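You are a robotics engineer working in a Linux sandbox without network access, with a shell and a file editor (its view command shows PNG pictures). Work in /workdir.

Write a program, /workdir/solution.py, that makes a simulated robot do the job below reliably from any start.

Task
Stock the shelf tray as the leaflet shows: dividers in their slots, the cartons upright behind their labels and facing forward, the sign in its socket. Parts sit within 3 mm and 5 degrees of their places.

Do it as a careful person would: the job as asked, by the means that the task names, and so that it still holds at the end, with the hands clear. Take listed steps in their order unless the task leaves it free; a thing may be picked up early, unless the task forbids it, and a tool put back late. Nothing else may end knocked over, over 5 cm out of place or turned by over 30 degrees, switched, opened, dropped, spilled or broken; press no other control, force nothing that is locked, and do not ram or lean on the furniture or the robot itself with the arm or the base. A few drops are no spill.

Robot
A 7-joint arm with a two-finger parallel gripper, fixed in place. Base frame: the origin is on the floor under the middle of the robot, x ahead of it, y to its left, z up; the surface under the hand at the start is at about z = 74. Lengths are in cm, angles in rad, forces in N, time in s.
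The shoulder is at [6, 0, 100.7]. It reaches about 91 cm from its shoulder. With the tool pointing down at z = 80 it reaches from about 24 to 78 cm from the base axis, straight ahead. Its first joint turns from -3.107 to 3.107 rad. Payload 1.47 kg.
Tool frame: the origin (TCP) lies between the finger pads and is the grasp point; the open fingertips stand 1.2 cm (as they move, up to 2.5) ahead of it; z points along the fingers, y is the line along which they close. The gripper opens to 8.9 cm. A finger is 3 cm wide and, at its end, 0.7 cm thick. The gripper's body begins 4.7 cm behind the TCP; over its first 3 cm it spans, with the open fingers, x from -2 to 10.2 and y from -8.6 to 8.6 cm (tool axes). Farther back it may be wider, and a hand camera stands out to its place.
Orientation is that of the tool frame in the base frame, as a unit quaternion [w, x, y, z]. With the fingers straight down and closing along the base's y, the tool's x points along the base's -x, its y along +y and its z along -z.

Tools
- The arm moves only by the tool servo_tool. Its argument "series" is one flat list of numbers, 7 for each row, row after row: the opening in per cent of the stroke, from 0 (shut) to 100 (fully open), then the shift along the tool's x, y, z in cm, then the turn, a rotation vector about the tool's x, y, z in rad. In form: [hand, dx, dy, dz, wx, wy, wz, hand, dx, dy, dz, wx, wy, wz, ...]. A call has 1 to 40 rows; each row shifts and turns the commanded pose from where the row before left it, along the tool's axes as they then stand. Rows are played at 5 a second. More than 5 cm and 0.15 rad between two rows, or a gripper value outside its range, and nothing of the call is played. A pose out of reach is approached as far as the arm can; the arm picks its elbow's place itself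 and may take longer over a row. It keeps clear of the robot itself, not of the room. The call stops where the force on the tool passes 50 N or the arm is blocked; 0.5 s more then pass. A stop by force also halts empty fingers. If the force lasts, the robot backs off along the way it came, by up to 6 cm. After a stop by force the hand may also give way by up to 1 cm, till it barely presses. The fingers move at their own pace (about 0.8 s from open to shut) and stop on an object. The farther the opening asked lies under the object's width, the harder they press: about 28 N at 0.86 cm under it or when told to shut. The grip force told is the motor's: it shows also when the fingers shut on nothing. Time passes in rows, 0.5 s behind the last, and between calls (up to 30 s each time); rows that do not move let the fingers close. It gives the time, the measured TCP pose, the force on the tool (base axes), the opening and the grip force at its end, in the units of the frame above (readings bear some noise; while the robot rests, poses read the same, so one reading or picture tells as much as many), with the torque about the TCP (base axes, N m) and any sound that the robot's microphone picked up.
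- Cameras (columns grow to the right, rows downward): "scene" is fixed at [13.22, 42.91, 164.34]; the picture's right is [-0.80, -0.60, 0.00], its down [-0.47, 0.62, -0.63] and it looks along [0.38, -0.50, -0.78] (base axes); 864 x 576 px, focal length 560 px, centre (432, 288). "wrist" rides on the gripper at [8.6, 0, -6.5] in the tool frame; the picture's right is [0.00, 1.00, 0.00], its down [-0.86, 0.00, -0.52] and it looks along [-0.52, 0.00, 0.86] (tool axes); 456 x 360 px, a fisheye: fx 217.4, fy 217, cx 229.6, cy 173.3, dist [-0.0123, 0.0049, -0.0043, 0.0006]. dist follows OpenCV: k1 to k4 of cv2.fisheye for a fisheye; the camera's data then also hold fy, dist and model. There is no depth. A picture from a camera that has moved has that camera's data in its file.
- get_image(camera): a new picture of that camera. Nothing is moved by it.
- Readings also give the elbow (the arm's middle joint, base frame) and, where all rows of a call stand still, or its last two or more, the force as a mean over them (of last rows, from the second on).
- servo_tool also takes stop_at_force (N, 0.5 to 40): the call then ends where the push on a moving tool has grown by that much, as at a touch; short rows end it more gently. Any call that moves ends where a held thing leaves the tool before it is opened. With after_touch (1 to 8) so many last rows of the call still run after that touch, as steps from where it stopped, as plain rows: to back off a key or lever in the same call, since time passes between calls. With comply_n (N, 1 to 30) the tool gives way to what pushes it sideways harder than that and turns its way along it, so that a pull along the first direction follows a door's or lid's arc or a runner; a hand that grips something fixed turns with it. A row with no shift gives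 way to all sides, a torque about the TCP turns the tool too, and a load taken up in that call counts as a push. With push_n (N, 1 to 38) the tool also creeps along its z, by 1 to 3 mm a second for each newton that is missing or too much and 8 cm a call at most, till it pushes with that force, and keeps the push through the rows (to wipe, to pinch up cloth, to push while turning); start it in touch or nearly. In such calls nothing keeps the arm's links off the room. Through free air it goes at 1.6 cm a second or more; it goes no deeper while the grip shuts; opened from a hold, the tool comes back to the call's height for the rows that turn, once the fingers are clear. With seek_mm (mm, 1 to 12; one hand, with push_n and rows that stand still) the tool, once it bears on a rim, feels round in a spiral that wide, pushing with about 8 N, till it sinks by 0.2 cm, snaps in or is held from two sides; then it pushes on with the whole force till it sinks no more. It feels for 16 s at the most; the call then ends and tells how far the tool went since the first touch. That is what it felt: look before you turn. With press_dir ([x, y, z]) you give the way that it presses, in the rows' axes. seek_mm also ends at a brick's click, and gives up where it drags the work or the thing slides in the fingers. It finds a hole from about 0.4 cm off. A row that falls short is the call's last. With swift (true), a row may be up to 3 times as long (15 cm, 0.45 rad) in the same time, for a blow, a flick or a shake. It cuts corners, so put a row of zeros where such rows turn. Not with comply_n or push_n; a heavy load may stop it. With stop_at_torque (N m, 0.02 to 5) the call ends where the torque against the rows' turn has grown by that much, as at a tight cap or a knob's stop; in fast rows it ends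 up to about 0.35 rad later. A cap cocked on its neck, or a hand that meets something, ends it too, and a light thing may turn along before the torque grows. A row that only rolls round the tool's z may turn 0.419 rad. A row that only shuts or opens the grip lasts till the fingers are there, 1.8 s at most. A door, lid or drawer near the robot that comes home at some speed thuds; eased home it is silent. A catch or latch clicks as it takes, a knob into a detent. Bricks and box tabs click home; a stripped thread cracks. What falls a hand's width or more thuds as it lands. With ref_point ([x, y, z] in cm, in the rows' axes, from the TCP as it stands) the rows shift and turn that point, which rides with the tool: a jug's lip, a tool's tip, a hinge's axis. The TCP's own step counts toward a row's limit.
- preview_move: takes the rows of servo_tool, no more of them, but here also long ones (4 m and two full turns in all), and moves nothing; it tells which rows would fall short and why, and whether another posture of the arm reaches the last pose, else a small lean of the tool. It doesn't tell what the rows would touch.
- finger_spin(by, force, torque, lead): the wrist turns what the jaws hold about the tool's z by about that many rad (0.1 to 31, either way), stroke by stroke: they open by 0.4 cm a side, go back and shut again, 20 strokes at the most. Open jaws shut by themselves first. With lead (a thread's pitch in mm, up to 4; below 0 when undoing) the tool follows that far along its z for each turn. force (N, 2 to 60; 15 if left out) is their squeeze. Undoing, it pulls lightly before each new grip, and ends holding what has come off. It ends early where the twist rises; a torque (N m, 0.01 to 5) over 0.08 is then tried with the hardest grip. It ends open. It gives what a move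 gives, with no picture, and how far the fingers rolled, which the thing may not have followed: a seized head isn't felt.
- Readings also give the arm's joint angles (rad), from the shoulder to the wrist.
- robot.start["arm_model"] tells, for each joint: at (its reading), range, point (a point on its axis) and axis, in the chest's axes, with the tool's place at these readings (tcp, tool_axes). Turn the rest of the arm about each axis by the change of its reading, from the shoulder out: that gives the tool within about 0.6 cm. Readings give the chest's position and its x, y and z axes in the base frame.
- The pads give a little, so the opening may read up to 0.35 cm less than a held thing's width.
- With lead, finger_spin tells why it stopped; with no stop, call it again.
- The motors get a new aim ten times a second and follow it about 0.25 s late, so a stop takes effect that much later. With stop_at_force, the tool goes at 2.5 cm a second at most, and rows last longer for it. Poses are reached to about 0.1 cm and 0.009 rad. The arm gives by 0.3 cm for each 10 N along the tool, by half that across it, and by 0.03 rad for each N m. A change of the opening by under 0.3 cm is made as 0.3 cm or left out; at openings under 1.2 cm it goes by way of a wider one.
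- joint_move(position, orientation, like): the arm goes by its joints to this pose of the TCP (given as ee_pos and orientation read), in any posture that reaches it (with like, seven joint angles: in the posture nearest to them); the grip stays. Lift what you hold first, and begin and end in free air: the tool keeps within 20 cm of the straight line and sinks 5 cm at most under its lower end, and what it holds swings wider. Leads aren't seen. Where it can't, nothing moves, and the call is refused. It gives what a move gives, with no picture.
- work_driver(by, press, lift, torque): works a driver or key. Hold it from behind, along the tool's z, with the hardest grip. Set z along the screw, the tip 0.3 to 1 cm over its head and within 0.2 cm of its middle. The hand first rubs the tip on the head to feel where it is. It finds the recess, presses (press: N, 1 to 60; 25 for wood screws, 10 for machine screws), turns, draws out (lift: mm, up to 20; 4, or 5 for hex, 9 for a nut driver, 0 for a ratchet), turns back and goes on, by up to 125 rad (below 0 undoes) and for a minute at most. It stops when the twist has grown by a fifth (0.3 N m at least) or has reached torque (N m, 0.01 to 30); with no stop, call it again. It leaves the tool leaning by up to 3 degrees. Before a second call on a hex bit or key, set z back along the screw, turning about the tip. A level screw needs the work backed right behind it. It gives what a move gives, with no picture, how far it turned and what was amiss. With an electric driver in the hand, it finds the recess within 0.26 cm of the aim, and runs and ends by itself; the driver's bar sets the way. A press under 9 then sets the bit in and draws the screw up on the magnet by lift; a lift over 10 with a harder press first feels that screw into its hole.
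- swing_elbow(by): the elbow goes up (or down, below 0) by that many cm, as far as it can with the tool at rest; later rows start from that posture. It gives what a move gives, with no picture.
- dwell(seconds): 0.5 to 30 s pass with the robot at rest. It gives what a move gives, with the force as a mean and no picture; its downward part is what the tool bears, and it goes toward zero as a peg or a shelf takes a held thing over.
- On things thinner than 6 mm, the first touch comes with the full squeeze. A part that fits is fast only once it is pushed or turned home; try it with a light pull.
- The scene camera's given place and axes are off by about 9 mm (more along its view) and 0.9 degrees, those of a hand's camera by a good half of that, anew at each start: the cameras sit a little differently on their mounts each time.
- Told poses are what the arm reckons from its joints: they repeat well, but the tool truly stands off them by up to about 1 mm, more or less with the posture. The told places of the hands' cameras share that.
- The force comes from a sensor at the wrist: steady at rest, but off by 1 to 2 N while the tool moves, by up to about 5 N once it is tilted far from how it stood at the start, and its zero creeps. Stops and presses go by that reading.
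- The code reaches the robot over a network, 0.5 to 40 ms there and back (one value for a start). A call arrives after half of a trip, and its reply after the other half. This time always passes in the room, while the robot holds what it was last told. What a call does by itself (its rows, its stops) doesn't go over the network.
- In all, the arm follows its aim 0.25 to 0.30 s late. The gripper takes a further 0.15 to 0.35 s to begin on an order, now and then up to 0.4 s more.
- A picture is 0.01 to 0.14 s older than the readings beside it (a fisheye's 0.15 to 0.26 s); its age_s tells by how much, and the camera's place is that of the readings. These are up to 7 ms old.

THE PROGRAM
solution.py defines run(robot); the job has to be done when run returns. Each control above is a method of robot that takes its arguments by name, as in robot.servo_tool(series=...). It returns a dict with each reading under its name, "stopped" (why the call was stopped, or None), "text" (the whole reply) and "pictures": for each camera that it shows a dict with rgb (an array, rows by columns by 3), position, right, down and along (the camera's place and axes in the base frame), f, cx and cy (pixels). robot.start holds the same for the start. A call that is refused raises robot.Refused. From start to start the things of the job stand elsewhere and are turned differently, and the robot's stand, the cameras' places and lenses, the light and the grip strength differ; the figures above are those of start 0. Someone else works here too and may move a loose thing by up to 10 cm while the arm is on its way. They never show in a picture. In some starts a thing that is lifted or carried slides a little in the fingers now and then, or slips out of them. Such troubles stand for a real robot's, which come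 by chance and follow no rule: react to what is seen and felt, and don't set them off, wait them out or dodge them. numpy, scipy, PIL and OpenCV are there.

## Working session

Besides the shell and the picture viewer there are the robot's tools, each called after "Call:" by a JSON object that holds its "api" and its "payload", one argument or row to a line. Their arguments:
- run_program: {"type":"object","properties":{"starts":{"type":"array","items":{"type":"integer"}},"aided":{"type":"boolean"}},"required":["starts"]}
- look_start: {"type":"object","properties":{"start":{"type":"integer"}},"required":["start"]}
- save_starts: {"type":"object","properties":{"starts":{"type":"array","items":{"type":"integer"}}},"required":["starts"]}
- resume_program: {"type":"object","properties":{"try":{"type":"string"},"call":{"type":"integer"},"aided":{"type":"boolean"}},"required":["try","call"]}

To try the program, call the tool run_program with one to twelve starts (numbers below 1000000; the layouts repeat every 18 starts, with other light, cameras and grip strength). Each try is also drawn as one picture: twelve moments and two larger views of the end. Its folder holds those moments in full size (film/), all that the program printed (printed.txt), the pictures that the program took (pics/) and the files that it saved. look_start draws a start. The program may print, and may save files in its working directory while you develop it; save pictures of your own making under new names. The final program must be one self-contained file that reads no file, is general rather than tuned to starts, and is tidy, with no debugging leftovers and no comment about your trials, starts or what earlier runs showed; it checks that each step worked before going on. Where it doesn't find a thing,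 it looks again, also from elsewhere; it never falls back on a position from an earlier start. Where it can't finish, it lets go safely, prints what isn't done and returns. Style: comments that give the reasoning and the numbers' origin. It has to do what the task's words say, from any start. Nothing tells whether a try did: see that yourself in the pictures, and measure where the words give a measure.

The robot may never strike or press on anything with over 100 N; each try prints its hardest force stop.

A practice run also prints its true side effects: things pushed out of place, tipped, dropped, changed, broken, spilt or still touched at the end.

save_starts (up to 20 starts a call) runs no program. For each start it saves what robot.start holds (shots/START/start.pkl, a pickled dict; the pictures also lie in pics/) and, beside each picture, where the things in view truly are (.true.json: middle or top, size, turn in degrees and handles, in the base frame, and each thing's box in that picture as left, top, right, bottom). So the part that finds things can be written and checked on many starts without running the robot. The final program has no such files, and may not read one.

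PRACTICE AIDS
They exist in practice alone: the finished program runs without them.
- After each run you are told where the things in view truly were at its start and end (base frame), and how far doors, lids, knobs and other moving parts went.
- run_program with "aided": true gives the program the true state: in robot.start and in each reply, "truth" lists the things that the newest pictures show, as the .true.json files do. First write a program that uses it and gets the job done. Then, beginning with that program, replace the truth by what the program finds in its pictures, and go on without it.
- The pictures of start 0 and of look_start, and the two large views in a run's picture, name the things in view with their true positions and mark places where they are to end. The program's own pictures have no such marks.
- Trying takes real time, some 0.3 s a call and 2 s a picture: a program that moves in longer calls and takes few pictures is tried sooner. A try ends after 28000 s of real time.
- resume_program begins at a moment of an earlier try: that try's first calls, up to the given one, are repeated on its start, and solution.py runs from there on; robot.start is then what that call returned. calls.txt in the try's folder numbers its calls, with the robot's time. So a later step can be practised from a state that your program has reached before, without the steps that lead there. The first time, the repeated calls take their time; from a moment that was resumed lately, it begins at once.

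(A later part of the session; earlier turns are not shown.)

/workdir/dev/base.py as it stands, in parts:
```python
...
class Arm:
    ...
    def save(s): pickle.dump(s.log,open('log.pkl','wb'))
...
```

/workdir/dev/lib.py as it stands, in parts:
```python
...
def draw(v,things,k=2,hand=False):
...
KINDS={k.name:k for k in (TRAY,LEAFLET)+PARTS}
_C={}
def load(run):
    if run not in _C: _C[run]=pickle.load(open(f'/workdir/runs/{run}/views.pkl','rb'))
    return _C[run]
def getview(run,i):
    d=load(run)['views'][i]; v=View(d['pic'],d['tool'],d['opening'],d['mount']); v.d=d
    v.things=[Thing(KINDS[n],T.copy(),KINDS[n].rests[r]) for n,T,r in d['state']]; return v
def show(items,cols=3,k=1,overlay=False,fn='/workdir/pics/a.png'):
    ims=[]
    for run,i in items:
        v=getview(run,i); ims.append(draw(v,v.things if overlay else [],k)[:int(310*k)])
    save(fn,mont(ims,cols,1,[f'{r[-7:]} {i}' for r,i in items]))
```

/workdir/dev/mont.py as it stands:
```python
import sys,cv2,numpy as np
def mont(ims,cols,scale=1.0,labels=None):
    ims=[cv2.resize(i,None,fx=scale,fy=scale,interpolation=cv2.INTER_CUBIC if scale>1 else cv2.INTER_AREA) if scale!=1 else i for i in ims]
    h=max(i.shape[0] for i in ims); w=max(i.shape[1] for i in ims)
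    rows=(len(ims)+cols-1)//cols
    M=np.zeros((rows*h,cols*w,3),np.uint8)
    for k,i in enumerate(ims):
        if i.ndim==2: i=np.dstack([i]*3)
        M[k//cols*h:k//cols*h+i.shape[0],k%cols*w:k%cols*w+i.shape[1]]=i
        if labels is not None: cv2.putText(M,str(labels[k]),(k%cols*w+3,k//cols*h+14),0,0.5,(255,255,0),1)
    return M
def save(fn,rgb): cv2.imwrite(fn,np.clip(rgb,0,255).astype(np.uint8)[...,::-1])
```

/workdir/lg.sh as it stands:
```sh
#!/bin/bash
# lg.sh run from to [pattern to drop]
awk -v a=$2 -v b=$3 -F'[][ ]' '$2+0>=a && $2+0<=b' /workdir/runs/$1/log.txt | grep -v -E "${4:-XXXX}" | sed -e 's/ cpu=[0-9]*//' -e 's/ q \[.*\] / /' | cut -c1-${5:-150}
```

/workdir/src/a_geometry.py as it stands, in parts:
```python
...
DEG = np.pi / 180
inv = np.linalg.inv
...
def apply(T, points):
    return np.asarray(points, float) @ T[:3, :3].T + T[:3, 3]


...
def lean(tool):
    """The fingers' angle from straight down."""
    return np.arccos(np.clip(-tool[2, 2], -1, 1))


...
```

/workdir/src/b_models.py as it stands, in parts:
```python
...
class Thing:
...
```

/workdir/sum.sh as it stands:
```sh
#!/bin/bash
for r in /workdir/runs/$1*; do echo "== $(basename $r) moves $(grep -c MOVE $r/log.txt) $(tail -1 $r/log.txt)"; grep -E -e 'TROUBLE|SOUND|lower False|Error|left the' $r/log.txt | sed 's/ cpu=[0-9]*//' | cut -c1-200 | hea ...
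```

```bash
cd /workdir; grep -h inhand runs/011_start16/log.txt | sed 's/ t=.*inhand//' | cut -c1-140 | head -40; grep -h -c CHANGED runs/011*/log.txt; ./lg.sh 011_start13 215 270 'view|traycheck' 140
```

```text
[90 0.89 [-0.   -0.03  0.09] 0.03 |  err[0.09 0.03 0.02 0.11]
[95 0.89 [0.01 0.02 0.1 ] 0.03 |  err[0.1  0.   0.06 0.11]
[117 0.94 [-0.02  0.14 -0.01] 0.14 |  err[ 0.07 -0.02 -0.01  0.11]
[121 0.92 [-0.01  0.11  0.12] 0.11 |  err[ 0.05  0.08 -0.04  0.11]
[140 0.94 [-0.04 -0.02  0.17] 0.05 |  err[ 0.03 -0.04  0.02  0.1 ]
[144 0.97 [ 0.01 -0.04  0.19] 0.05 |  err[ 0.05 -0.03 -0.    0.1 ]
[164 0.48 [-0.07  0.24  0.03] 0.25 | 0.72 [0.22 0.13 0.43] 0.33 | CHANGED err[ 0.06  0.18 -0.15 -0.23]
[169 0.74 [-0.03 -0.01 -0.13] 0.04 | 0.72 [-0.07  0.14  0.03] 0.16 |  err[ 0.06  0.16 -0.06 -0.23]
[187 0.95 [ 0.01 -0.04  0.06] 0.05 |  err[0.11 0.05 0.02 0.  ]
[192 0.87 [ 0.04 -0.05 -0.05] 0.06 |  err[ 0.06  0.01 -0.04  0.  ]
[210 0.87 [-0.01 -0.   -0.06] 0.04 |  err[ 0.07  0.06  0.05 -0.  ]
[214 0.91 [-0.03 -0.   -0.15] 0.06 |  err[ 0.03  0.09  0.02 -0.  ]
[237 0.78 [ 0.09 -0.01  0.54] 0.24 | 0.83 [ 0.17 -0.06  0.08] 0.26 | CHANGED err[ 0.07  0.17 -0.08 -0.05]
[241 0.87 [ 0.08 -0.03 -0.68] 0.05 |  err[ 0.08  0.14 -0.04 -0.13]
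[265 0.78 [0.05 0.12 0.87] 0.26 | 0.83 [0.16 0.03 0.58] 0.29 | CHANGED err[ 0.01  0.09 -0.08 -0.35]
[269 0.94 [ 0.    0.02 -1.25] 0.22 | CHANGED err[-0.12  0.11 -0.12  0.32]
[290 0.83 [-0.08  0.05  0.08] 0.08 |  err[-0.01  0.04 -0.02 -0.11]
[294 0.96 [-0.    0.02 -0.03] 0.02 |  err[ 0.    0.05 -0.03 -0.11]
[314 0.88 [ 0.08 -0.02 -0.16] 0.06 |  err[-0.08 -0.01 -0.05 -0.11]
[318 0.81 [ 0.07  0.01 -0.04] 0.08 |  err[-0.    0.04  0.04 -0.11]
[339 0.78 [0.14 0.02 0.15] 0.21 | 0.83 [0.16 0.02 0.02] 0.21 | CHANGED err[ 0.1  -0.01 -0.06  0.16]
[343 0.89 [ 0.03  0.03 -0.31] 0.05 |  err[ 0.1  -0.01 -0.03  0.16]
[363 0.80 [ 0.05 -0.05 -0.07] 0.22 | CHANGED err[0.08 0.09 0.04 0.17]
[367 0.82 [ 0.   -0.01 -0.48] 0.08 |  err[0.14 0.16 0.01 0.13]
[390 0.98 [-0.01  0.02 -0.21] 0.17 | CHANGED err[ 0.18  0.04 -0.05 -0.17]
[394 1.00 [ 0.01  0.02 -0.08] 0.02 |  err[ 0.18  0.06 -0.02 -0.17]
[416 0.95 [0.14 0.02 0.1 ] 0.16 | CHANGED err[ 0.01  0.04 -0.04  0.17]
[421 0.91 [0.03 0.02 0.51] 0.12 |  err[-0.02  0.1  -0.04  0.17]
[441 0.93 [ 0.06  0.02 -0.09] 0.05 |  err[ 0.01  0.02  0.05 -0.02]
[445 0.84 [ 0.07  0.01 -0.16] 0.04 |  err[ 0.02  0.05 -0.01 -0.02]
[464 0.96 [-0.04 -0.01  0.09] 0.06 |  err[0.04 0.15 0.03 0.  ]
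[470 0.98 [-0.04 -0.01 -0.01] 0.04 |  err[0.06 0.13 0.04 0.  ]
[489 1.00 [-0.04  0.02  0.03] 0.04 |  err[ 0.02  0.16  0.03 -0.16]
[494 0.98 [-0.01 -0.02  0.13] 0.03 |  err[ 0.06  0.16  0.   -0.16]
[516 0.95 [ 0.03 -0.03  0.03] 0.04 |  
[520 0.92 [ 0.03 -0.01 -0.1 ] 0.02 |  
[540 0.61 [ 0.16 -0.1   0.1 ] 0.30 | 0.72 [ 0.29 -0.23 -0.28] 0.36 | CHANGED 
[544 0.77 [ 0.05 -0.03 -0.39] 0.07 | 0.76 [ 0.07 -0.08 -0.43] 0.09 |  
17
15
25
14
5
9
9
[216 t=389]    servo 9  [60.08, -13.87, 103.26] f [-1.4, 0.2, 1.8] g 8.88 0.0  
[219 t=393]    servo 9  [61.35, 7.4, 103.12] f [-0.4, 0.4, 1.4] g 8.88 0.0  
[222 t=396]    servo 9  [54.55, 27.72, 102.95] f [-0.1, 0.1, 0.9] g 8.88 0.1  
[225 t=400]    servo 9  [40.59, 43.9, 102.95] f [0.1, 0.0, 0.1] g 8.88 0.0  
[228 t=403]    servo 7  [29.48, 34.65, 102.91] f [0.0, 0.4, 0.3] g 8.88 0.1  
[231 t=406]    servo 7  [41.58, 21.95, 103.04] f [0.2, 0.4, 0.8] g 8.88 0.0  
[234 t=409]    servo 7  [47.44, 5.51, 103.13] f [-0.2, 0.2, 1.0] g 8.88 0.1  
[237 t=412]    servo 7  [46.14, -11.9, 103.2] f [-0.3, 0.4, 0.9] g 8.88 0.2  
[240 t=415]    servo 7  [37.82, -27.22, 103.25] f [-0.3, 0.3, 1.4] g 8.88 0.1  
[242 t=416] SURVEY tray (51.12,0.10,74.00 y-0.0 l0.0) mount [0.01 0.38 0.12] [0.08 0.07 0.24] missing [] 
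[242 t=416] MOVE multivitamin carton (59.44,-20.88,74.00 y-161.3 l0.1) -> (5.00,9.60,0.60 y-0.0 l0.0) cost 0.00 open 6.7 grasp (0.00,0.00,10
[243 t=421]    servo 1  [37.81, -27.24, 103.24] f [-0.4, 0.1, 1.4] g 6.68 0.1  
[244 t=429]    servo 37  [59.36, -20.82, 90.42] f [-0.2, 0.3, 0.8] g 6.68 0.1  
[245 t=430]    servo 1  [59.36, -20.82, 90.45] f [-0.3, 0.3, 0.9] g 6.68 0.2  
[247 t=431]   score multi 0 0.88 0.93 (59.45,-20.90,74.00 y-161.6 l0.1) err[ 0.14  0.11 -0.   -0.55]
[248 t=432]    servo 3  [59.4, -20.77, 88.46] f [-0.4, 0.4, 0.6] g 6.68 0.0  
[249 t=437]    servo 21 F [59.38, -20.86, 84.39] f [-0.1, 0.2, 0.9] g 6.68 0.0  
[250 t=438]    servo 1  [59.4, -20.82, 84.42] f [0.0, 0.6, 0.9] g 4.48 22.5  
[252 t=439]   grip 0.84 [-0.09 -0.09 -0.47] err[ 0.11  0.07 -0.   -0.36]
[253 t=448]    servo 40  [55.93, 9.59, 94.02] f [0.1, 0.3, -0.7] g 4.48 22.7  
[254 t=448]    servo 2  [55.96, 9.78, 94.08] f [0.0, 0.5, -0.7] g 4.48 22.7  
[256 t=450]   inhand 0.64 [-0.22  0.33 -1.39] 0.57 | 0.51 [-0.94 -0.53 30.01] 4.71 | CHANGED err[-0.5  -0.06 -0.38 -0.01]
[257 t=450]    servo 1  [56.15, 9.81, 94.16] f [-0.5, 0.8, -0.8] g 4.48 22.7  
[258 t=451]    servo 1  [56.24, 9.75, 94.09] f [0.1, 0.6, -0.7] g 4.48 23.2  
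[259 t=452]    servo 1  [56.33, 9.65, 94.18] f [0.0, 0.5, -0.7] g 4.48 22.9  
[260 t=460]    servo 38 F [56.24, 9.68, 87.53] f [0.5, 0.7, 0.7] g 4.48 22.7 stopped in row 35: the force on the tool changed by as much as 
[260 t=460]   lower False [-0.06  0.02  2.18]
[261 t=460]    servo 2  [56.16, 9.64, 89.05] f [-0.3, 0.5, -0.9] g 4.48 23.4  
[263 t=462]   inhand 0.66 [-0.01 -0.01  0.44] 0.07 | 0.61 [  0.21  -0.07 -16.95] 3.00 |  err[-0.47  0.02 -0.32 -0.  ]
[264 t=462]    servo 1  [56.31, 9.7, 89.07] f [-0.6, 0.7, -0.6] g 4.48 22.5  
[265 t=465]    servo 16 F [56.32, 9.75, 87.58] f [0.0, 0.5, 0.8] g 4.48 22.9 stopped in row 10: the force on the tool changed by as much as 
[265 t=465]   lower False [-0.02  0.    2.23]
[266 t=466]    servo 2  [56.36, 9.71, 89.03] f [-0.2, 0.5, -1.4] g 4.48 22.9  
[268 t=467]   inhand 0.75 [ 0.1  -0.07  0.87] 0.27 | 0.72 [  0.21  -0.03 -16.66] 2.93 | CHANGED err[-0.3   0.06 -0.25  0.12]
[269 t=468]    servo 1  [56.21, 9.7, 88.98] f [0.0, 0.5, -0.8] g 4.48 22.6  
[270 t=471]    servo 16 F [56.34, 9.65, 87.61] f [-0.4, 0.5, 0.6] g 4.48 22.8 stopped in row 10: the force on the tool changed by as much as
[270 t=471]   lower False [ 0.07 -0.05  2.32]
```

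```bash
cd /workdir && cat > dev/t31.py <<'E'
from lib import *
def pairs(run):
    V=load(run)['views']; out=[]; ref=None
    for i,d in enumerate(V):
        if d.get('ref'): ref=i; out.append([i])
        elif 'held' in d and out: out[-1].append(i)
    return out
def crop(run,i,k=2,ov=True):
    v=getview(run,i); name,H=v.d['held']
    im=draw(v,[Thing(KINDS[name],v.tool@H)] if ov else [],k)
    return im[int(70*k):int(290*k),int(130*k):int(330*k)]
if __name__=='__main__':
    run=sys.argv[1]; P=pairs(run); print([(p[0],load(run)['views'][p[0]]['n'],len(p)) for p in P])
    ims=[];lab=[]
    for j in map(int,sys.argv[2:]):
        for i in P[j][:3]: ims.append(crop(run,i,2,i==P[j][0])); lab.append(str(i))
    save('/workdir/pics/a.png',mont(ims,3,1,lab))
E
python dev/t31.py 011_start13 3 6
```

```text
[(17, 59, 3), (22, 82, 3), (27, 104, 3), (32, 128, 3), (37, 151, 3), (42, 175, 6), (60, 252, 6), (78, 329, 6), (96, 405, 6), (114, 486, 6), (132, 560, 3), (137, 583, 3), (142, 609, 3), (147, 634, 3), (152, 663, 3), (157, 691, 3), (162, 715, 3), (167, 741, 3), (172, 767, 3), (177, 789, 3), (182, 812, 3), (237, 993, 5), (254, 1061, 3)]
```

View /workdir/pics/a.png

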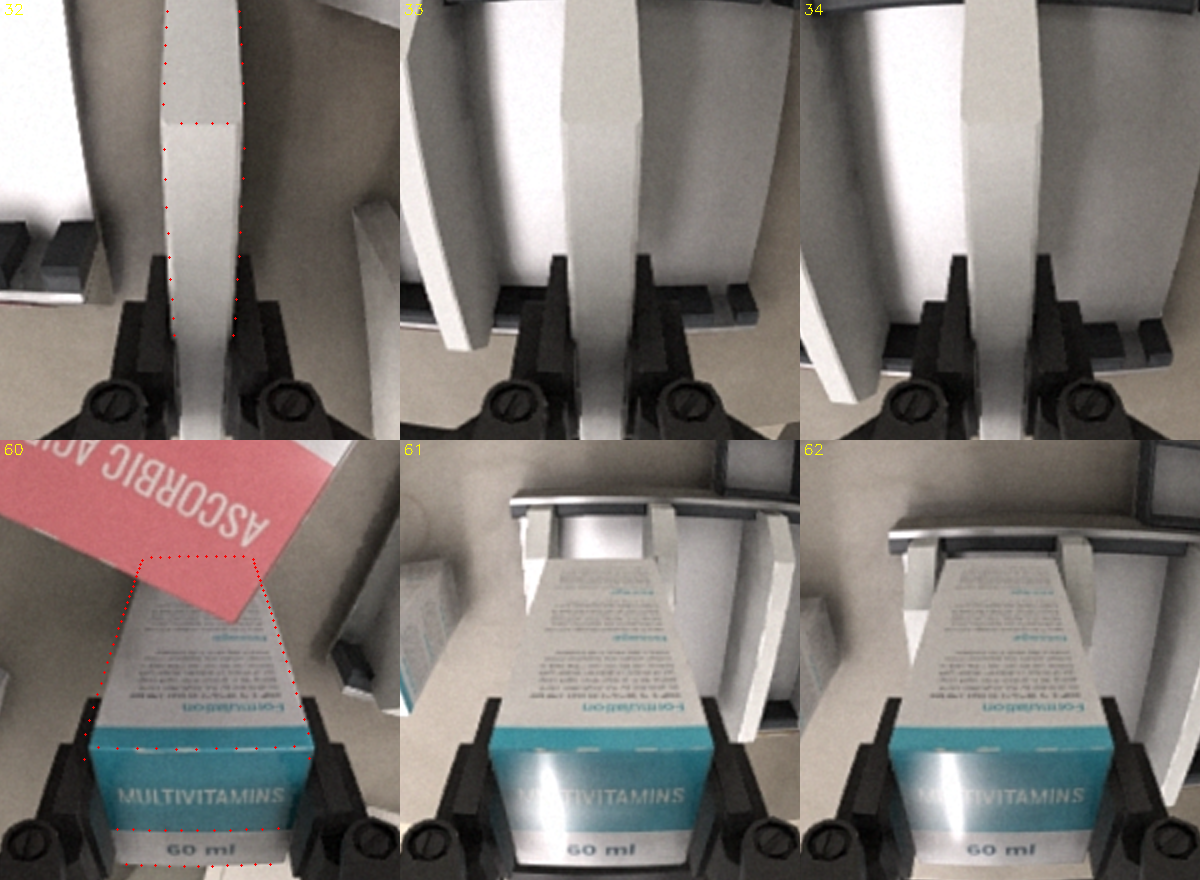

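```bash
cd /workdir && cat > dev/t32.py <<'E'
from t31 import *
def true_in_tool(run,i):
    d=load(run)['views'][i]; name,H=d['held']; c=apply(d['tool']@H,(0,0,KINDS[name].size[2]/2))
    q=[q for q in d['truth'] or [] if name in q['name'] and np.linalg.norm(c-q['centre'])<3.5]
    return apply(inv(d['tool']),min(q,key=lambda q:np.linalg.norm(c-q['centre']))['centre']) if q else None
if __name__=='__main__':
  for run in sorted(x.split('/')[-1] for x in glob.glob(f'/workdir/runs/{sys.argv[1]}*')):
    small=[]
    for p in pairs(run):
        r=true_in_tool(run,p[0])
        if r is None: continue
        ds=[(i,true_in_tool(run,i)) for i in p[1:]]; ds=[(i,t-r) for i,t in ds if t is not None]
        if ds and max(np.linalg.norm(d) for i,d in ds)>.24: print(run,load(run)['views'][p[0]]['held'][0][:5],p[0],*[f'{i}{d}' for i,d in ds[:4]])
        else: small+=[d for i,d in ds]
    print(run,len(small),np.std(small,0)); _=sys.modules['lib']._C.clear()
E
python dev/t32.py 011; python - <<'E'
import json;print(json.load(open('/workdir/shots/5/pics/000_wrist.true.json')) if 0 else '')
E
python - <<'E'
import sys; sys.path.insert(0,'/workdir/dev')
from lib import *
print(load('011_start13')['views'][61]['truth'][0])
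E
```

```text
011_start11 divid 16 17[ 0.04 -0.05  0.39] 18[0.02 0.03 0.32]
011_start11 divid 21 22[-0.01 -0.05  0.58] 23[ 0.06 -0.06  0.52]
011_start11 divid 47 48[0.05 0.1  0.33] 49[0.03 0.11 0.32]
011_start11 ascor 92 93[ 0.   -0.01  0.03] 94[0.   0.02 0.39]
011_start11 cough 119 120[-0.06  0.01  0.51] 121[-0.06 -0.02  0.5 ]
011_start11 cough 129 130[-0.12 -0.01  0.49] 131[-0.13  0.02  0.46]
011_start11 aller 139 140[ 0.12 -0.04  2.61] 141[ 0.15 -0.02  2.62]
011_start11 32 [0.04 0.04 0.06]
011_start12 61 [0.05 0.05 0.05]
011_start13 53 [0.05 0.06 0.03]
011_start14 divid 31 32[ 0.14  0.19 -0.01] 33[0.12 0.14 0.01]
011_start14 multi 46 47[-0.03  0.23  0.1 ] 48[-0.    0.22  0.03] 49[-0.04  0.22  0.02] 50[ 0.01  0.12 -0.  ]
011_start14 40 [0.06 0.08 0.07]
011_start15 24 [0.04 0.03 0.04]
011_start16 34 [0.04 0.05 0.04]
011_start17 34 [0.07 0.07 0.05]

{'name': 'shelf divider', 'centre': [51.1, 12.8, 77.6], 'size': [1.2, 16.4, 6.0], 'yaw': -90.0, 'tilt': 0, 'foot_top_z': [74.6, 80.6]}
```

```bash
cd /workdir && cat > dev/t33.py <<'E'
from t32 import *
run='011_start11'
for p in pairs(run):
    out=[]
    for i in p[:3]:
        d=load(run)['views'][i]; name,H=d['held']; c=apply(d['tool']@H,(0,0,KINDS[name].size[2]/2))
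        q=[q for q in d['truth'] or [] if name in q['name'] and np.linalg.norm(c-q['centre'])<3.5]
        if q: out.append(f"tilt {q[0]['tilt']} lean {lean(d['tool'])/DEG:.0f} {true_in_tool(run,i)}")
    print(p[0],name[:5],*out,sep=' | ')
E
python dev/t33.py | cut -c1-150; grep -E 'inhand|MOVE|lower F|TROUBLE|left the' runs/011_start11/log.txt | sed 's/ t=[0-9]* cpu=[0-9]*//' | cut -c1-130 | head -24; grep -h -B3 'left the tool' runs/011_start1[15]/log.txt | grep -v TROUBLE | sed -e 's/ cpu=[0-9]*//' -e 's/ q \[.*\] / /' | cut -c1-120
```

```text
16 | divid | tilt 0 lean 0 [0.21 0.03 2.47] | tilt 0 lean 0 [ 0.25 -0.01  2.86] | tilt 1 lean 1 [0.23 0.06 2.79]
21 | divid | tilt 0 lean 0 [0.12 0.07 2.46] | tilt 0 lean 0 [0.11 0.02 3.04] | tilt 0 lean 0 [0.17 0.01 2.98]
26 | divid | tilt 0 lean 0 [0.17 0.01 2.57] | tilt 0 lean 0 [0.1  0.04 2.57] | tilt 0 lean 0 [0.17 0.05 2.61]
47 | divid | tilt 0 lean 0 [-0.04 -0.07  2.61] | tilt 0 lean 0 [0.01 0.03 2.94] | tilt 0 lean 0 [-0.01  0.04  2.93]
52 | divid | tilt 0 lean 0 [0.17 0.02 2.56] | tilt 0 lean 0 [0.15 0.02 2.58] | tilt 0 lean 0 [0.22 0.01 2.56]
57 | divid | tilt 0 lean 12 [1.79 0.05 2.9 ] | tilt 0 lean 12 [1.78 0.02 2.93] | tilt 0 lean 12 [1.77 0.04 2.9 ]
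62 | multi | tilt 0 lean 0 [-0.18 -0.01  4.64] | tilt 0 lean 0 [-0.07  0.06  4.64] | tilt 0 lean 1 [-0.1   0.08  4.62]
67 | multi | tilt 0 lean 0 [0.18 0.03 4.64] | tilt 0 lean 0 [0.15 0.04 4.68] | tilt 0 lean 0 [0.16 0.06 4.64]
72 | multi | tilt 0 lean 24 [-1.27  0.05  4.65] | tilt 0 lean 24 [-1.29  0.05  4.6 ] | tilt 0 lean 24 [-1.36  0.03  4.63]
77 | ascor | tilt 0 lean 0 [ 0.02 -0.01  4.89] | tilt 0 lean 0 [ 0.04 -0.    4.89] | tilt 1 lean 0 [0.03 0.   4.85]
82 | ascor | tilt 0 lean 0 [0.05 0.03 4.71] | tilt 0 lean 0 [0.09 0.04 4.72] | tilt 0 lean 1 [ 0.03 -0.03  4.75]
87 | ascor | tilt 0 lean 0 [0.17 0.02 4.94] | tilt 0 lean 0 [ 0.2  -0.06  4.92] | tilt 0 lean 0 [0.17 0.   4.94]
92 | ascor | tilt 0 lean 0 [ 0.12 -0.04  5.  ] | tilt 0 lean 0 [ 0.12 -0.05  5.03] | tilt 0 lean 0 [ 0.12 -0.02  5.39]
97 | ascor | tilt 0 lean 0 [0.   0.04 4.85] | tilt 0 lean 0 [ 0.01 -0.02  4.77] | tilt 0 lean 0 [-0.02 -0.01  4.84]
102 | ascor | tilt 0 lean 12 [ 0.81 -0.05  4.69] | tilt 0 lean 12 [0.82 0.02 4.75] | tilt 1 lean 11 [ 0.86 -0.01  4.66]
107 | cough | tilt 0 lean 0 [0.31 0.01 4.73]
119 | cough | tilt 0 lean 0 [0.26 0.04 4.71] | tilt 1 lean 0 [0.2  0.05 5.22] | tilt 1 lean 1 [0.19 0.02 5.21]
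124 | cough | tilt 0 lean 0 [0.21 0.03 4.69] | tilt 0 lean 0 [0.16 0.01 4.65] | tilt 1 lean 1 [ 0.21 -0.02  4.68]
129 | cough | tilt 0 lean 24 [-1.59  0.04  5.2 ] | tilt 0 lean 24 [-1.71  0.03  5.69] | tilt 0 lean 23 [-1.72  0.06  5.66]
134 | aller | tilt 0 lean 0 [ 0.1  -0.    4.94] | tilt 0 lean 0 [ 0.09 -0.04  4.92] | tilt 0 lean 0 [0.04 0.05 4.89]
139 | aller | tilt 0 lean 0 [0.07 0.05 4.72] | tilt 0 lean 0 [0.19 0.01 7.33] | tilt 0 lean 0 [0.22 0.03 7.34]
144 | aller
149 | sign
[46] MOVE divider (41.42,-21.61,74.00 y-11.5 l0.0) -> (0.00,6.40,0.60 y0.0 l0.0) cost 0.00 open 3.4 grasp (0.00,0.00,5.39 y0.0 l0.
[60]   inhand 0.88 [ 0.07  0.21 -1.01] 0.21 | CHANGED err[-0.17 -0.    0.18  0.02]
[65]   inhand 0.93 [-0.06  0.1   0.39] 0.10 |  err[-0.15  0.07  0.12  0.02]
[75] MOVE divider (42.98,26.87,74.00 y0.8 l0.0) -> (0.00,0.00,0.60 y0.0 l0.0) cost 0.00 open 3.4 grasp (0.00,0.00,5.39 y0.0 l0.0)
[87]   inhand 0.85 [ 0.02  0.56 -0.41] 0.56 | CHANGED err[-0.14  0.02  0.02  0.19]
[91]   inhand 0.87 [-0.01  0.02  0.04] 0.03 |  err[-0.2   0.01 -0.04  0.19]
[97] MOVE divider (41.76,20.33,74.00 y13.9 l0.0) -> (0.00,-6.40,0.60 y0.0 l0.0) cost 0.00 open 3.4 grasp (0.00,0.00,5.39 y0.0 l0.0
[109]   inhand 0.87 [-0.03 -0.04 -0.03] 0.05 |  err[-0.16  0.04 -0.    0.11]
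[113]   inhand 0.92 [-0.02 -0.02 -0.  ] 0.04 |  err[-0.23  0.05  0.04  0.11]
[116]   lower False [0.06 0.01 2.2 ]
[119]   inhand 0.84 [-0.12 -0.07  2.1 ] 0.11 |  err[-0.18  0.03 -0.11  0.23]
[123]   inhand 0.93 [-0.12 -0.06  2.04] 0.12 |  err[-0.24  0.04 -0.1  -0.34]
[126]   lower False [-0.01 -0.    1.86]
[129]   inhand 0.77 [-0.11 -0.21  2.69] 0.27 | 0.79 [-0.21 -0.11  4.22] 0.24 | CHANGED err[-0.19 -0.02  0.09 -0.23]
[135]   inhand 0.81 [-0.11  0.1   1.6 ] 0.10 |  err[-0.22  0.03  0.06 -0.33]
[137]   lower False [ 0.08 -0.02  2.15]
[138] TROUBLE the divider does not go down to its place
[141]   inhand 0.69 [-0.06 -0.06  1.81] 0.13 | 0.83 [-0.14  0.04  3.21] 0.17 | CHANGED err[-0.23 -0.01  0.01  0.54]
[146]   inhand 0.83 [-0.02  0.02 -0.  ] 0.04 |  err[-0.15 -0.03  0.02 -0.07]
[187] MOVE divider (42.75,32.61,74.00 y12.3 l0.0) -> (0.00,-6.40,0.60 y180.0 l0.0) cost 0.00 open 3.4 grasp (-0.00,-0.00,5.39 y180
[203]   inhand 0.60 [ 0.06  0.18 -0.29] 0.19 | 0.81 [-0.26  0.26  0.42] 0.35 | CHANGED err[-0.2   0.09  0.07 -0.06]
[208]   inhand 0.83 [ 0.01  0.04 -0.05] 0.04 |  err[-0.18  0.1   0.06 -0.06]
[214] MOVE divider (41.75,20.41,74.00 y13.4 l0.1) -> (0.00,-12.80,0.60 y0.0 l0.0) cost 0.00 open 3.4 grasp (0.00,0.00,5.39 y0.0 l0
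[226]   inhand 0.93 [ 0.02 -0.01  0.09] 0.08 |  err[-0.13  0.02  0.02  0.46]
[490 t=795]    servo 1  [56.12, 31.69, 84.03] f [0.0, -0.6, 0.0] g 4.69 22.2  
[492 t=796]   view 107
[492 t=796]   grip 0.65 [-0.11  0.03  0.81] err[-0.19  0.08  0.05 -0.3 ]
[493 t=798]    servo 26  [56.13, 31.64, 95.21] f [0.8, -0.4, 0.3] g 3.85 0.1 stopped in row 7: the held thing left the t
--
[365 t=598]    servo 1  [67.36, 37.14, 84.4] f [-0.1, -0.7, 0.1] g 4.52 25.3  
[367 t=599]   view 96
[367 t=599]   grip 0.79 [-0.06  0.19 -1.59] err[ 0.02  0.03 -0.    0.66]
[368 t=601]    servo 30  [67.24, 37.15, 97.54] f [-0.3, -0.3, -0.1] g 3.52 0.2 stopped in row 8: the held thing left the
--
[486 t=794]    servo 1  [52.55, 34.57, 84.95] f [-0.4, 0.4, -0.1] g 4.35 27.4  
[488 t=794]   view 123
[488 t=794]   grip 0.84 [-0.06  0.12  0.08] err[ 0.03  0.07  0.   -0.2 ]
[489 t=799]    servo 25  [55.48, 3.35, 99.71] f [-0.2, -0.1, -0.3] g 3.52 0.0 stopped in row 22: the held thing left the
--
[777 t=1231]    servo 1  [67.87, -44.66, 85.13] f [-0.1, -0.6, 2.4] g 4.73 22.8  
[779 t=1232]   view 200
[779 t=1232]   grip 0.66 [-0.07 -0.09  0.11] err[ -0.01   0.01  -0.05 179.78]
[780 t=1237]    servo 40  [62.1, -31.83, 99.62] f [-0.4, 0.3, 0.2] g 3.84 0.0 stopped in row 25: the held thing left the
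```

```bash
cd /workdir
f(){ grep -E "$2" runs/$1/log.txt | sed 's/ t=[0-9]* cpu=[0-9]*//' | cut -c1-${3:-130}; }; f 011_start12 'sign|TROUBLE|lower F' | tail -32; ./lg.sh 011_start15 108 128 'view|tray' 130; ./lg.sh 011_start16 30 34 'view' 130 | head
```

```text
[46]   score sign 0 0.87 0.78 (34.80,-30.25,74.00 y-47.7 l0.0) 
 multi0(71.12,44.71,74.00 y33.8 l0.0) ascor0(58.91,44.66,74.00 y35.0 l0.0) cough0(70.66,-30.30,74.00 y-17.8 l0.0) aller0(67.70,34.
[345]   lower False [0.05 0.08 9.2 ]
[350]   lower False [-0.    0.05  9.2 ]
[355]   lower False [0.03 0.03 9.2 ]
[356] TROUBLE the ascorbic acid carton does not go down to its place
[371] TROUBLE the ascorbic acid carton does not stand where it was put
 multi0(51.16,14.54,74.60 y-0.2 l0.0) ascor0(58.91,44.66,74.00 y35.0 l0.0) cough0(70.66,-30.30,74.00 y-17.8 l0.0) aller0(67.70,34.
[860] MOVE sign (34.80,-30.25,74.00 y-47.7 l0.0) -> (10.85,0.00,0.60 y180.0 l0.0) cost 0.20 open 2.6 grasp (0.00,-0.00,15.66 y-90.
[865]   score sign 0 0.91 0.75 (34.82,-30.21,74.00 y-47.4 l0.0) 
[888]   score sign 0 0.62 0.77 (61.98,2.95,74.60 y179.0 l0.0) 
[888] MOVE sign (61.98,2.95,74.60 y179.0 l0.0) -> (10.85,0.00,0.60 y180.0 l0.0) cost 0.20 open 2.6 grasp (0.00,-0.00,15.66 y-90.0 
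[893]   score sign 0 0.43 0.51 (62.02,3.04,74.60 y-178.8 l0.0) 
[893] TROUBLE the sign is not where it was
[925]   score sign 0 0.25 -0.01 (62.03,0.77,74.60 y172.1 l0.0) 
[925] SURVEY tray (51.18,4.97,74.00 y-0.1 l0.0) mount [ 0.39  1.12 -0.54] [-0.31  0.23  0.31] missing ['sign'] 
[925] TROUBLE one sign was not found
[955] SURVEY tray (51.18,4.97,74.00 y-0.1 l0.0) mount [ 0.39  1.12 -0.54] [-0.31  0.23  0.31] missing ['sign'] 
[955] TROUBLE one sign was not found
[985] SURVEY tray (51.18,4.97,74.00 y-0.1 l0.0) mount [ 0.39  1.12 -0.54] [-0.31  0.23  0.31] missing ['sign'] 
[985] TROUBLE one sign was not found
[1015] SURVEY tray (51.18,4.97,74.00 y-0.1 l0.0) mount [ 0.39  1.12 -0.54] [-0.31  0.23  0.31] missing ['sign'] 
[1015] TROUBLE one sign was not found
[1045] SURVEY tray (51.18,4.97,74.00 y-0.1 l0.0) mount [ 0.39  1.12 -0.54] [-0.31  0.23  0.31] missing ['sign'] 
[108 t=200]    servo 1  [50.81, 1.47, 83.42] f [0.0, -0.5, -0.6] g 1.21 24.9  
[109 t=201]    servo 1  [50.89, 1.53, 83.37] f [0.0, 0.1, -0.9] g 1.21 25.1  
[110 t=205]    servo 18 F [50.92, 1.43, 80.1] f [0.1, -2.6, 3.6] g 1.21 25.2  
[110 t=205]   lower True [ 0.03 -0.09 -0.02]
[111 t=206]    servo 1  [50.9, 1.44, 80.09] f [0.2, 0.2, -0.2] g 1.68 0.1  
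[112 t=208]    servo 6  [50.89, 1.52, 86.99] f [-0.1, -0.4, 0.1] g 1.72 0.0  
[114 t=209]   score divid 0 0.95 0.67 (50.85,1.58,74.60 y-0.1 l0.0) err[-0.05  0.18  0.   -0.08]
[114 t=209]   placed (1, array([-0.05,  0.05]))
[114 t=209] MOVE divider (40.72,21.94,74.00 y-3.1 l0.0) -> (0.00,0.00,0.60 y180.0 l0.0) cost 0.00 open 3.4 grasp (-0.00,-0.00,5.39
[115 t=218]    servo 39  [40.76, 21.97, 85.58] f [-0.4, 0.4, 0.1] g 1.72 0.1  
[116 t=219]    servo 1  [40.75, 21.96, 85.59] f [-0.6, 0.3, 0.1] g 3.4 0.0  
[118 t=220]   score divid 0 0.93 0.76 (40.72,21.90,74.00 y-2.8 l0.0) err[-0.08  0.1   0.    0.25]
[119 t=222]    servo 3  [40.76, 21.98, 83.56] f [-0.4, -0.4, 0.1] g 3.4 0.0  
[120 t=226]    servo 21 F [40.8, 21.94, 79.59] f [0.1, -0.2, 0.1] g 3.4 0.1  
[121 t=228]    servo 1  [40.8, 21.94, 79.59] f [0.0, -0.5, 0.1] g 1.21 25.1  
[123 t=229]   grip 0.84 [0.   0.13 0.29] err[-0.08  0.05  0.    0.25]
[124 t=237]    servo 40  [49.78, -2.09, 95.28] f [0.1, 0.3, -0.1] g 1.21 24.9  
[125 t=241]    servo 14  [50.77, -4.92, 86.32] f [-0.3, 0.0, -0.6] g 1.21 24.9  
[127 t=242]   inhand 0.45 [-0.07 -0.03 -0.02] 0.08 | 0.55 [-0.21 -0.45  4.35] 0.52 |  err[ 0.06  0.01 -0.03  0.11]
[128 t=243]    servo 1  [50.79, -4.9, 86.43] f [-0.3, 0.0, -0.3] g 1.21 24.7  
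[30 t=43]    swing [34.05, -31.15, 102.94] [-0.16 -0.38 -0.58  2.2  -0.24  1.13  0.2 ] None
[32 t=44] TROUBLE the tray was not found
[33 t=50]    servo 9  [50.93, -33.33, 102.96] f [-0.1, 0.0, 0.1] g 8.87 0.1  
```

View /workdir/runs/011_start12/film.png

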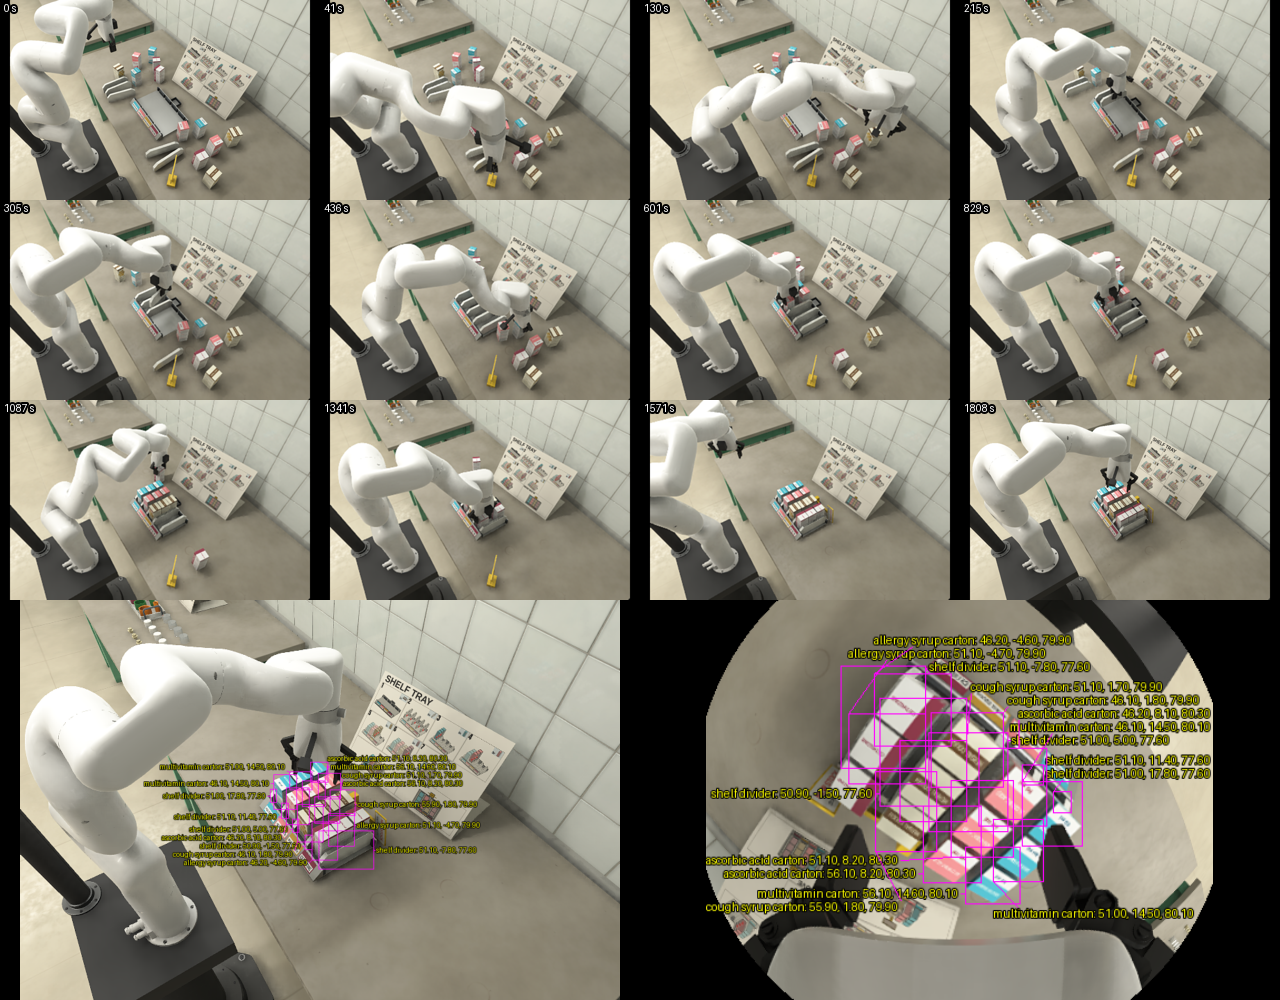

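```bash
cd /workdir && ./lg.sh 011_start12 865 893 'tray' 140; ./lg.sh 011_start12 336 372 'tray|servo [1-3] ' 150 | head -30; python - <<'E'
import sys; sys.path.insert(0,'/workdir/dev')
from lib import *
V=load('011_start12')['views']; I=[i for i,d in enumerate(V) if 864<d['n']<894]; print(I)
show([('011_start12',i) for i in I[1:]+[i for i,d in enumerate(V) if 338<d['n']<343]],3,1,True)
E
```

```text
[865 t=1455]   view 179
[865 t=1455]   score sign 0 0.91 0.75 (34.82,-30.21,74.00 y-47.4 l0.0) 
[866 t=1457]    servo 3  [34.93, -30.27, 93.54] f [0.2, -0.3, -0.9] g 2.64 0.0  
[867 t=1462]    servo 21 F [34.95, -30.19, 89.61] f [0.1, -0.2, -0.9] g 2.64 0.0  
[868 t=1463]    servo 1  [34.95, -30.18, 89.59] f [0.1, -0.1, -1.0] g 0.4 26.2  
[870 t=1464]   view 180
[870 t=1464]   grip 0.92 [ 0.09 -0.03 -0.22] 
[871 t=1472]    servo 40  [53.79, -5.99, 104.18] f [0.1, -0.1, -1.7] g 0.4 25.9  
[872 t=1477]    servo 18  [62.15, 4.82, 104.12] f [0.3, -0.1, -1.7] g 0.4 25.7  
[874 t=1478]   view 181
[874 t=1478]   inhand 0.50 [0.01 0.01 0.47] 0.17 | 0.70 [-1.3   3.15  2.41] 3.20 | CHANGED 
[875 t=1479]    servo 2  [62.17, 6.31, 104.11] f [0.3, -0.1, -1.6] g 0.4 25.5  
[876 t=1487]    servo 38 F [62.17, 6.3, 95.7] f [0.3, -0.1, -1.5] g 0.4 25.5  
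[878 t=1488]   view 182
[878 t=1488]   inhand 0.68 [-0.04  0.03  0.07] 0.04 | 0.60 [ 0.23 -0.5  -0.37] 0.51 |  
[879 t=1489]    servo 1  [62.18, 6.31, 95.84] f [0.0, 0.0, -1.6] g 0.4 25.1  
[880 t=1490]    servo 1  [62.04, 6.24, 95.83] f [0.2, 0.0, -1.6] g 0.4 25.7  
[881 t=1490]    servo 1  [62.09, 6.37, 95.85] f [0.3, -0.2, -1.6] g 0.4 25.5  
[882 t=1491]    servo 1  [62.08, 6.35, 95.85] f [0.3, -0.1, -1.7] g 0.4 25.1  
[883 t=1492]    servo 1  [62.12, 6.23, 95.91] f [0.3, -0.1, -1.5] g 0.4 25.2  
[884 t=1495]    servo 14 F [62.1, 6.25, 93.02] f [0.3, 0.0, -1.5] g 0.4 26.0  
[884 t=1495]   lower True [-0.01  0.05 -0.26]
[885 t=1497]    servo 1  [62.09, 6.27, 93.04] f [0.3, 0.0, -1.0] g 1.6 0.0  
[886 t=1498]    servo 6  [62.12, 6.29, 100.06] f [0.3, 0.0, -1.1] g 1.6 0.0  
[888 t=1499]   view 183
[888 t=1499]   score sign 0 0.62 0.77 (61.98,2.95,74.60 y179.0 l0.0) 
[888 t=1499]   placed
[888 t=1499] MOVE sign (61.98,2.95,74.60 y179.0 l0.0) -> (10.85,0.00,0.60 y180.0 l0.0) cost 0.20 open 2.6 grasp (0.00,-0.00,15.66 y-90.0 l0.
[889 t=1501]    servo 1  [62.11, 6.29, 100.04] f [0.1, -0.1, -1.0] g 2.6 0.1  
[890 t=1502]    servo 5  [61.97, 2.92, 96.31] f [0.2, 0.1, -0.9] g 2.6 0.0  
[891 t=1503]    servo 1  [61.97, 2.93, 96.36] f [0.4, 0.0, -0.9] g 2.6 0.1  
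[893 t=1504]   view 184
[893 t=1504]   score sign 0 0.43 0.51 (62.02,3.04,74.60 y-178.8 l0.0) 
[893 t=1504] TROUBLE the sign is not where it was
[337 t=650]    servo 21 F [46.39, 8.64, 85.07] f [0.3, 0.0, 0.1] g 6.6 0.0  
[340 t=653]   view 72
[340 t=653]   grip 0.70 [0.19 0.04 0.08] err[-0.    0.    0.    0.65]
[341 t=656]    servo 10  [46.16, 8.15, 98.9] f [0.4, -0.2, -1.3] g 4.36 21.9  
[343 t=656]   view 73
[343 t=656]   inhand 0.76 [-0.14  0.08  0.16] 0.14 | 0.90 [ -1.04   0.99 -15.85] 3.96 | CHANGED err[ 0.07 -2.4  -0.88 -0.  ]
[344 t=658]    servo 4  [46.22, 8.9, 99.44] f [0.4, 0.1, -2.5] g 4.36 22.1  
[345 t=661]    servo 38 F [46.23, 8.97, 95.53] f [0.2, -0.4, -0.8] g 4.36 22.5 stopped in row 14: the force on the tool changed by as much as was aske
[345 t=661]   lower False [0.05 0.08 9.2 ]
[348 t=663]   view 74
[348 t=663]   inhand 0.95 [-0.04  0.01  0.03] 0.04 |  err[ 0.04 -2.01 -1.42  0.08]
[350 t=666]    servo 38 F [46.18, 8.94, 95.53] f [0.1, -0.5, -0.9] g 4.36 21.9 stopped in row 8: the force on the tool changed by as much as was asked
[350 t=666]   lower False [-0.    0.05  9.2 ]
[353 t=668]   view 75
[353 t=668]   inhand 0.90 [-0.02  0.02  0.02] 0.03 |  err[ 0.04 -2.02 -1.43  0.08]
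[355 t=671]    servo 38 F [46.21, 8.92, 95.53] f [0.2, -0.4, -0.8] g 4.36 22.7 stopped in row 8: the force on the tool changed by as much as was asked
[355 t=671]   lower False [0.03 0.03 9.2 ]
[356 t=672] TROUBLE the ascorbic acid carton does not go down to its place
[357 t=676]    servo 18  [47.51, 28.32, 90.61] f [0.5, -0.1, -2.5] g 4.36 22.2  
[359 t=677]   view 76
[359 t=677]   inhand 0.95 [-0.03  0.01  0.02] 0.03 |  err[ 0.04 -1.99 -1.46 -0.43]
[361 t=683]    servo 22 F [47.52, 28.18, 86.19] f [0.6, 0.0, -2.1] g 4.36 22.5  
[363 t=684]   view 77
[363 t=684]   inhand 0.95 [-0.04  0.04  0.04] 0.05 |  err[ 0.03 -2.01 -1.41 -0.43]
[367 t=688]    servo 4 F [47.48, 28.31, 85.27] f [0.5, -0.1, -2.3] g 4.36 22.1  
[367 t=688]   lower True [-0.03 -0.04 -0.45]
[369 t=691]    servo 6  [47.46, 28.35, 92.3] f [0.7, -0.1, -0.9] g 4.92 0.0  
[371 t=692]   view 78
[371 t=692]   score ascor 0 0.24 0.25 (47.73,27.73,74.00 y-0.0 l0.1) 
[371 t=692] TROUBLE the ascorbic acid carton does not stand where it was put
[179, 180, 181, 182, 183, 184]
```

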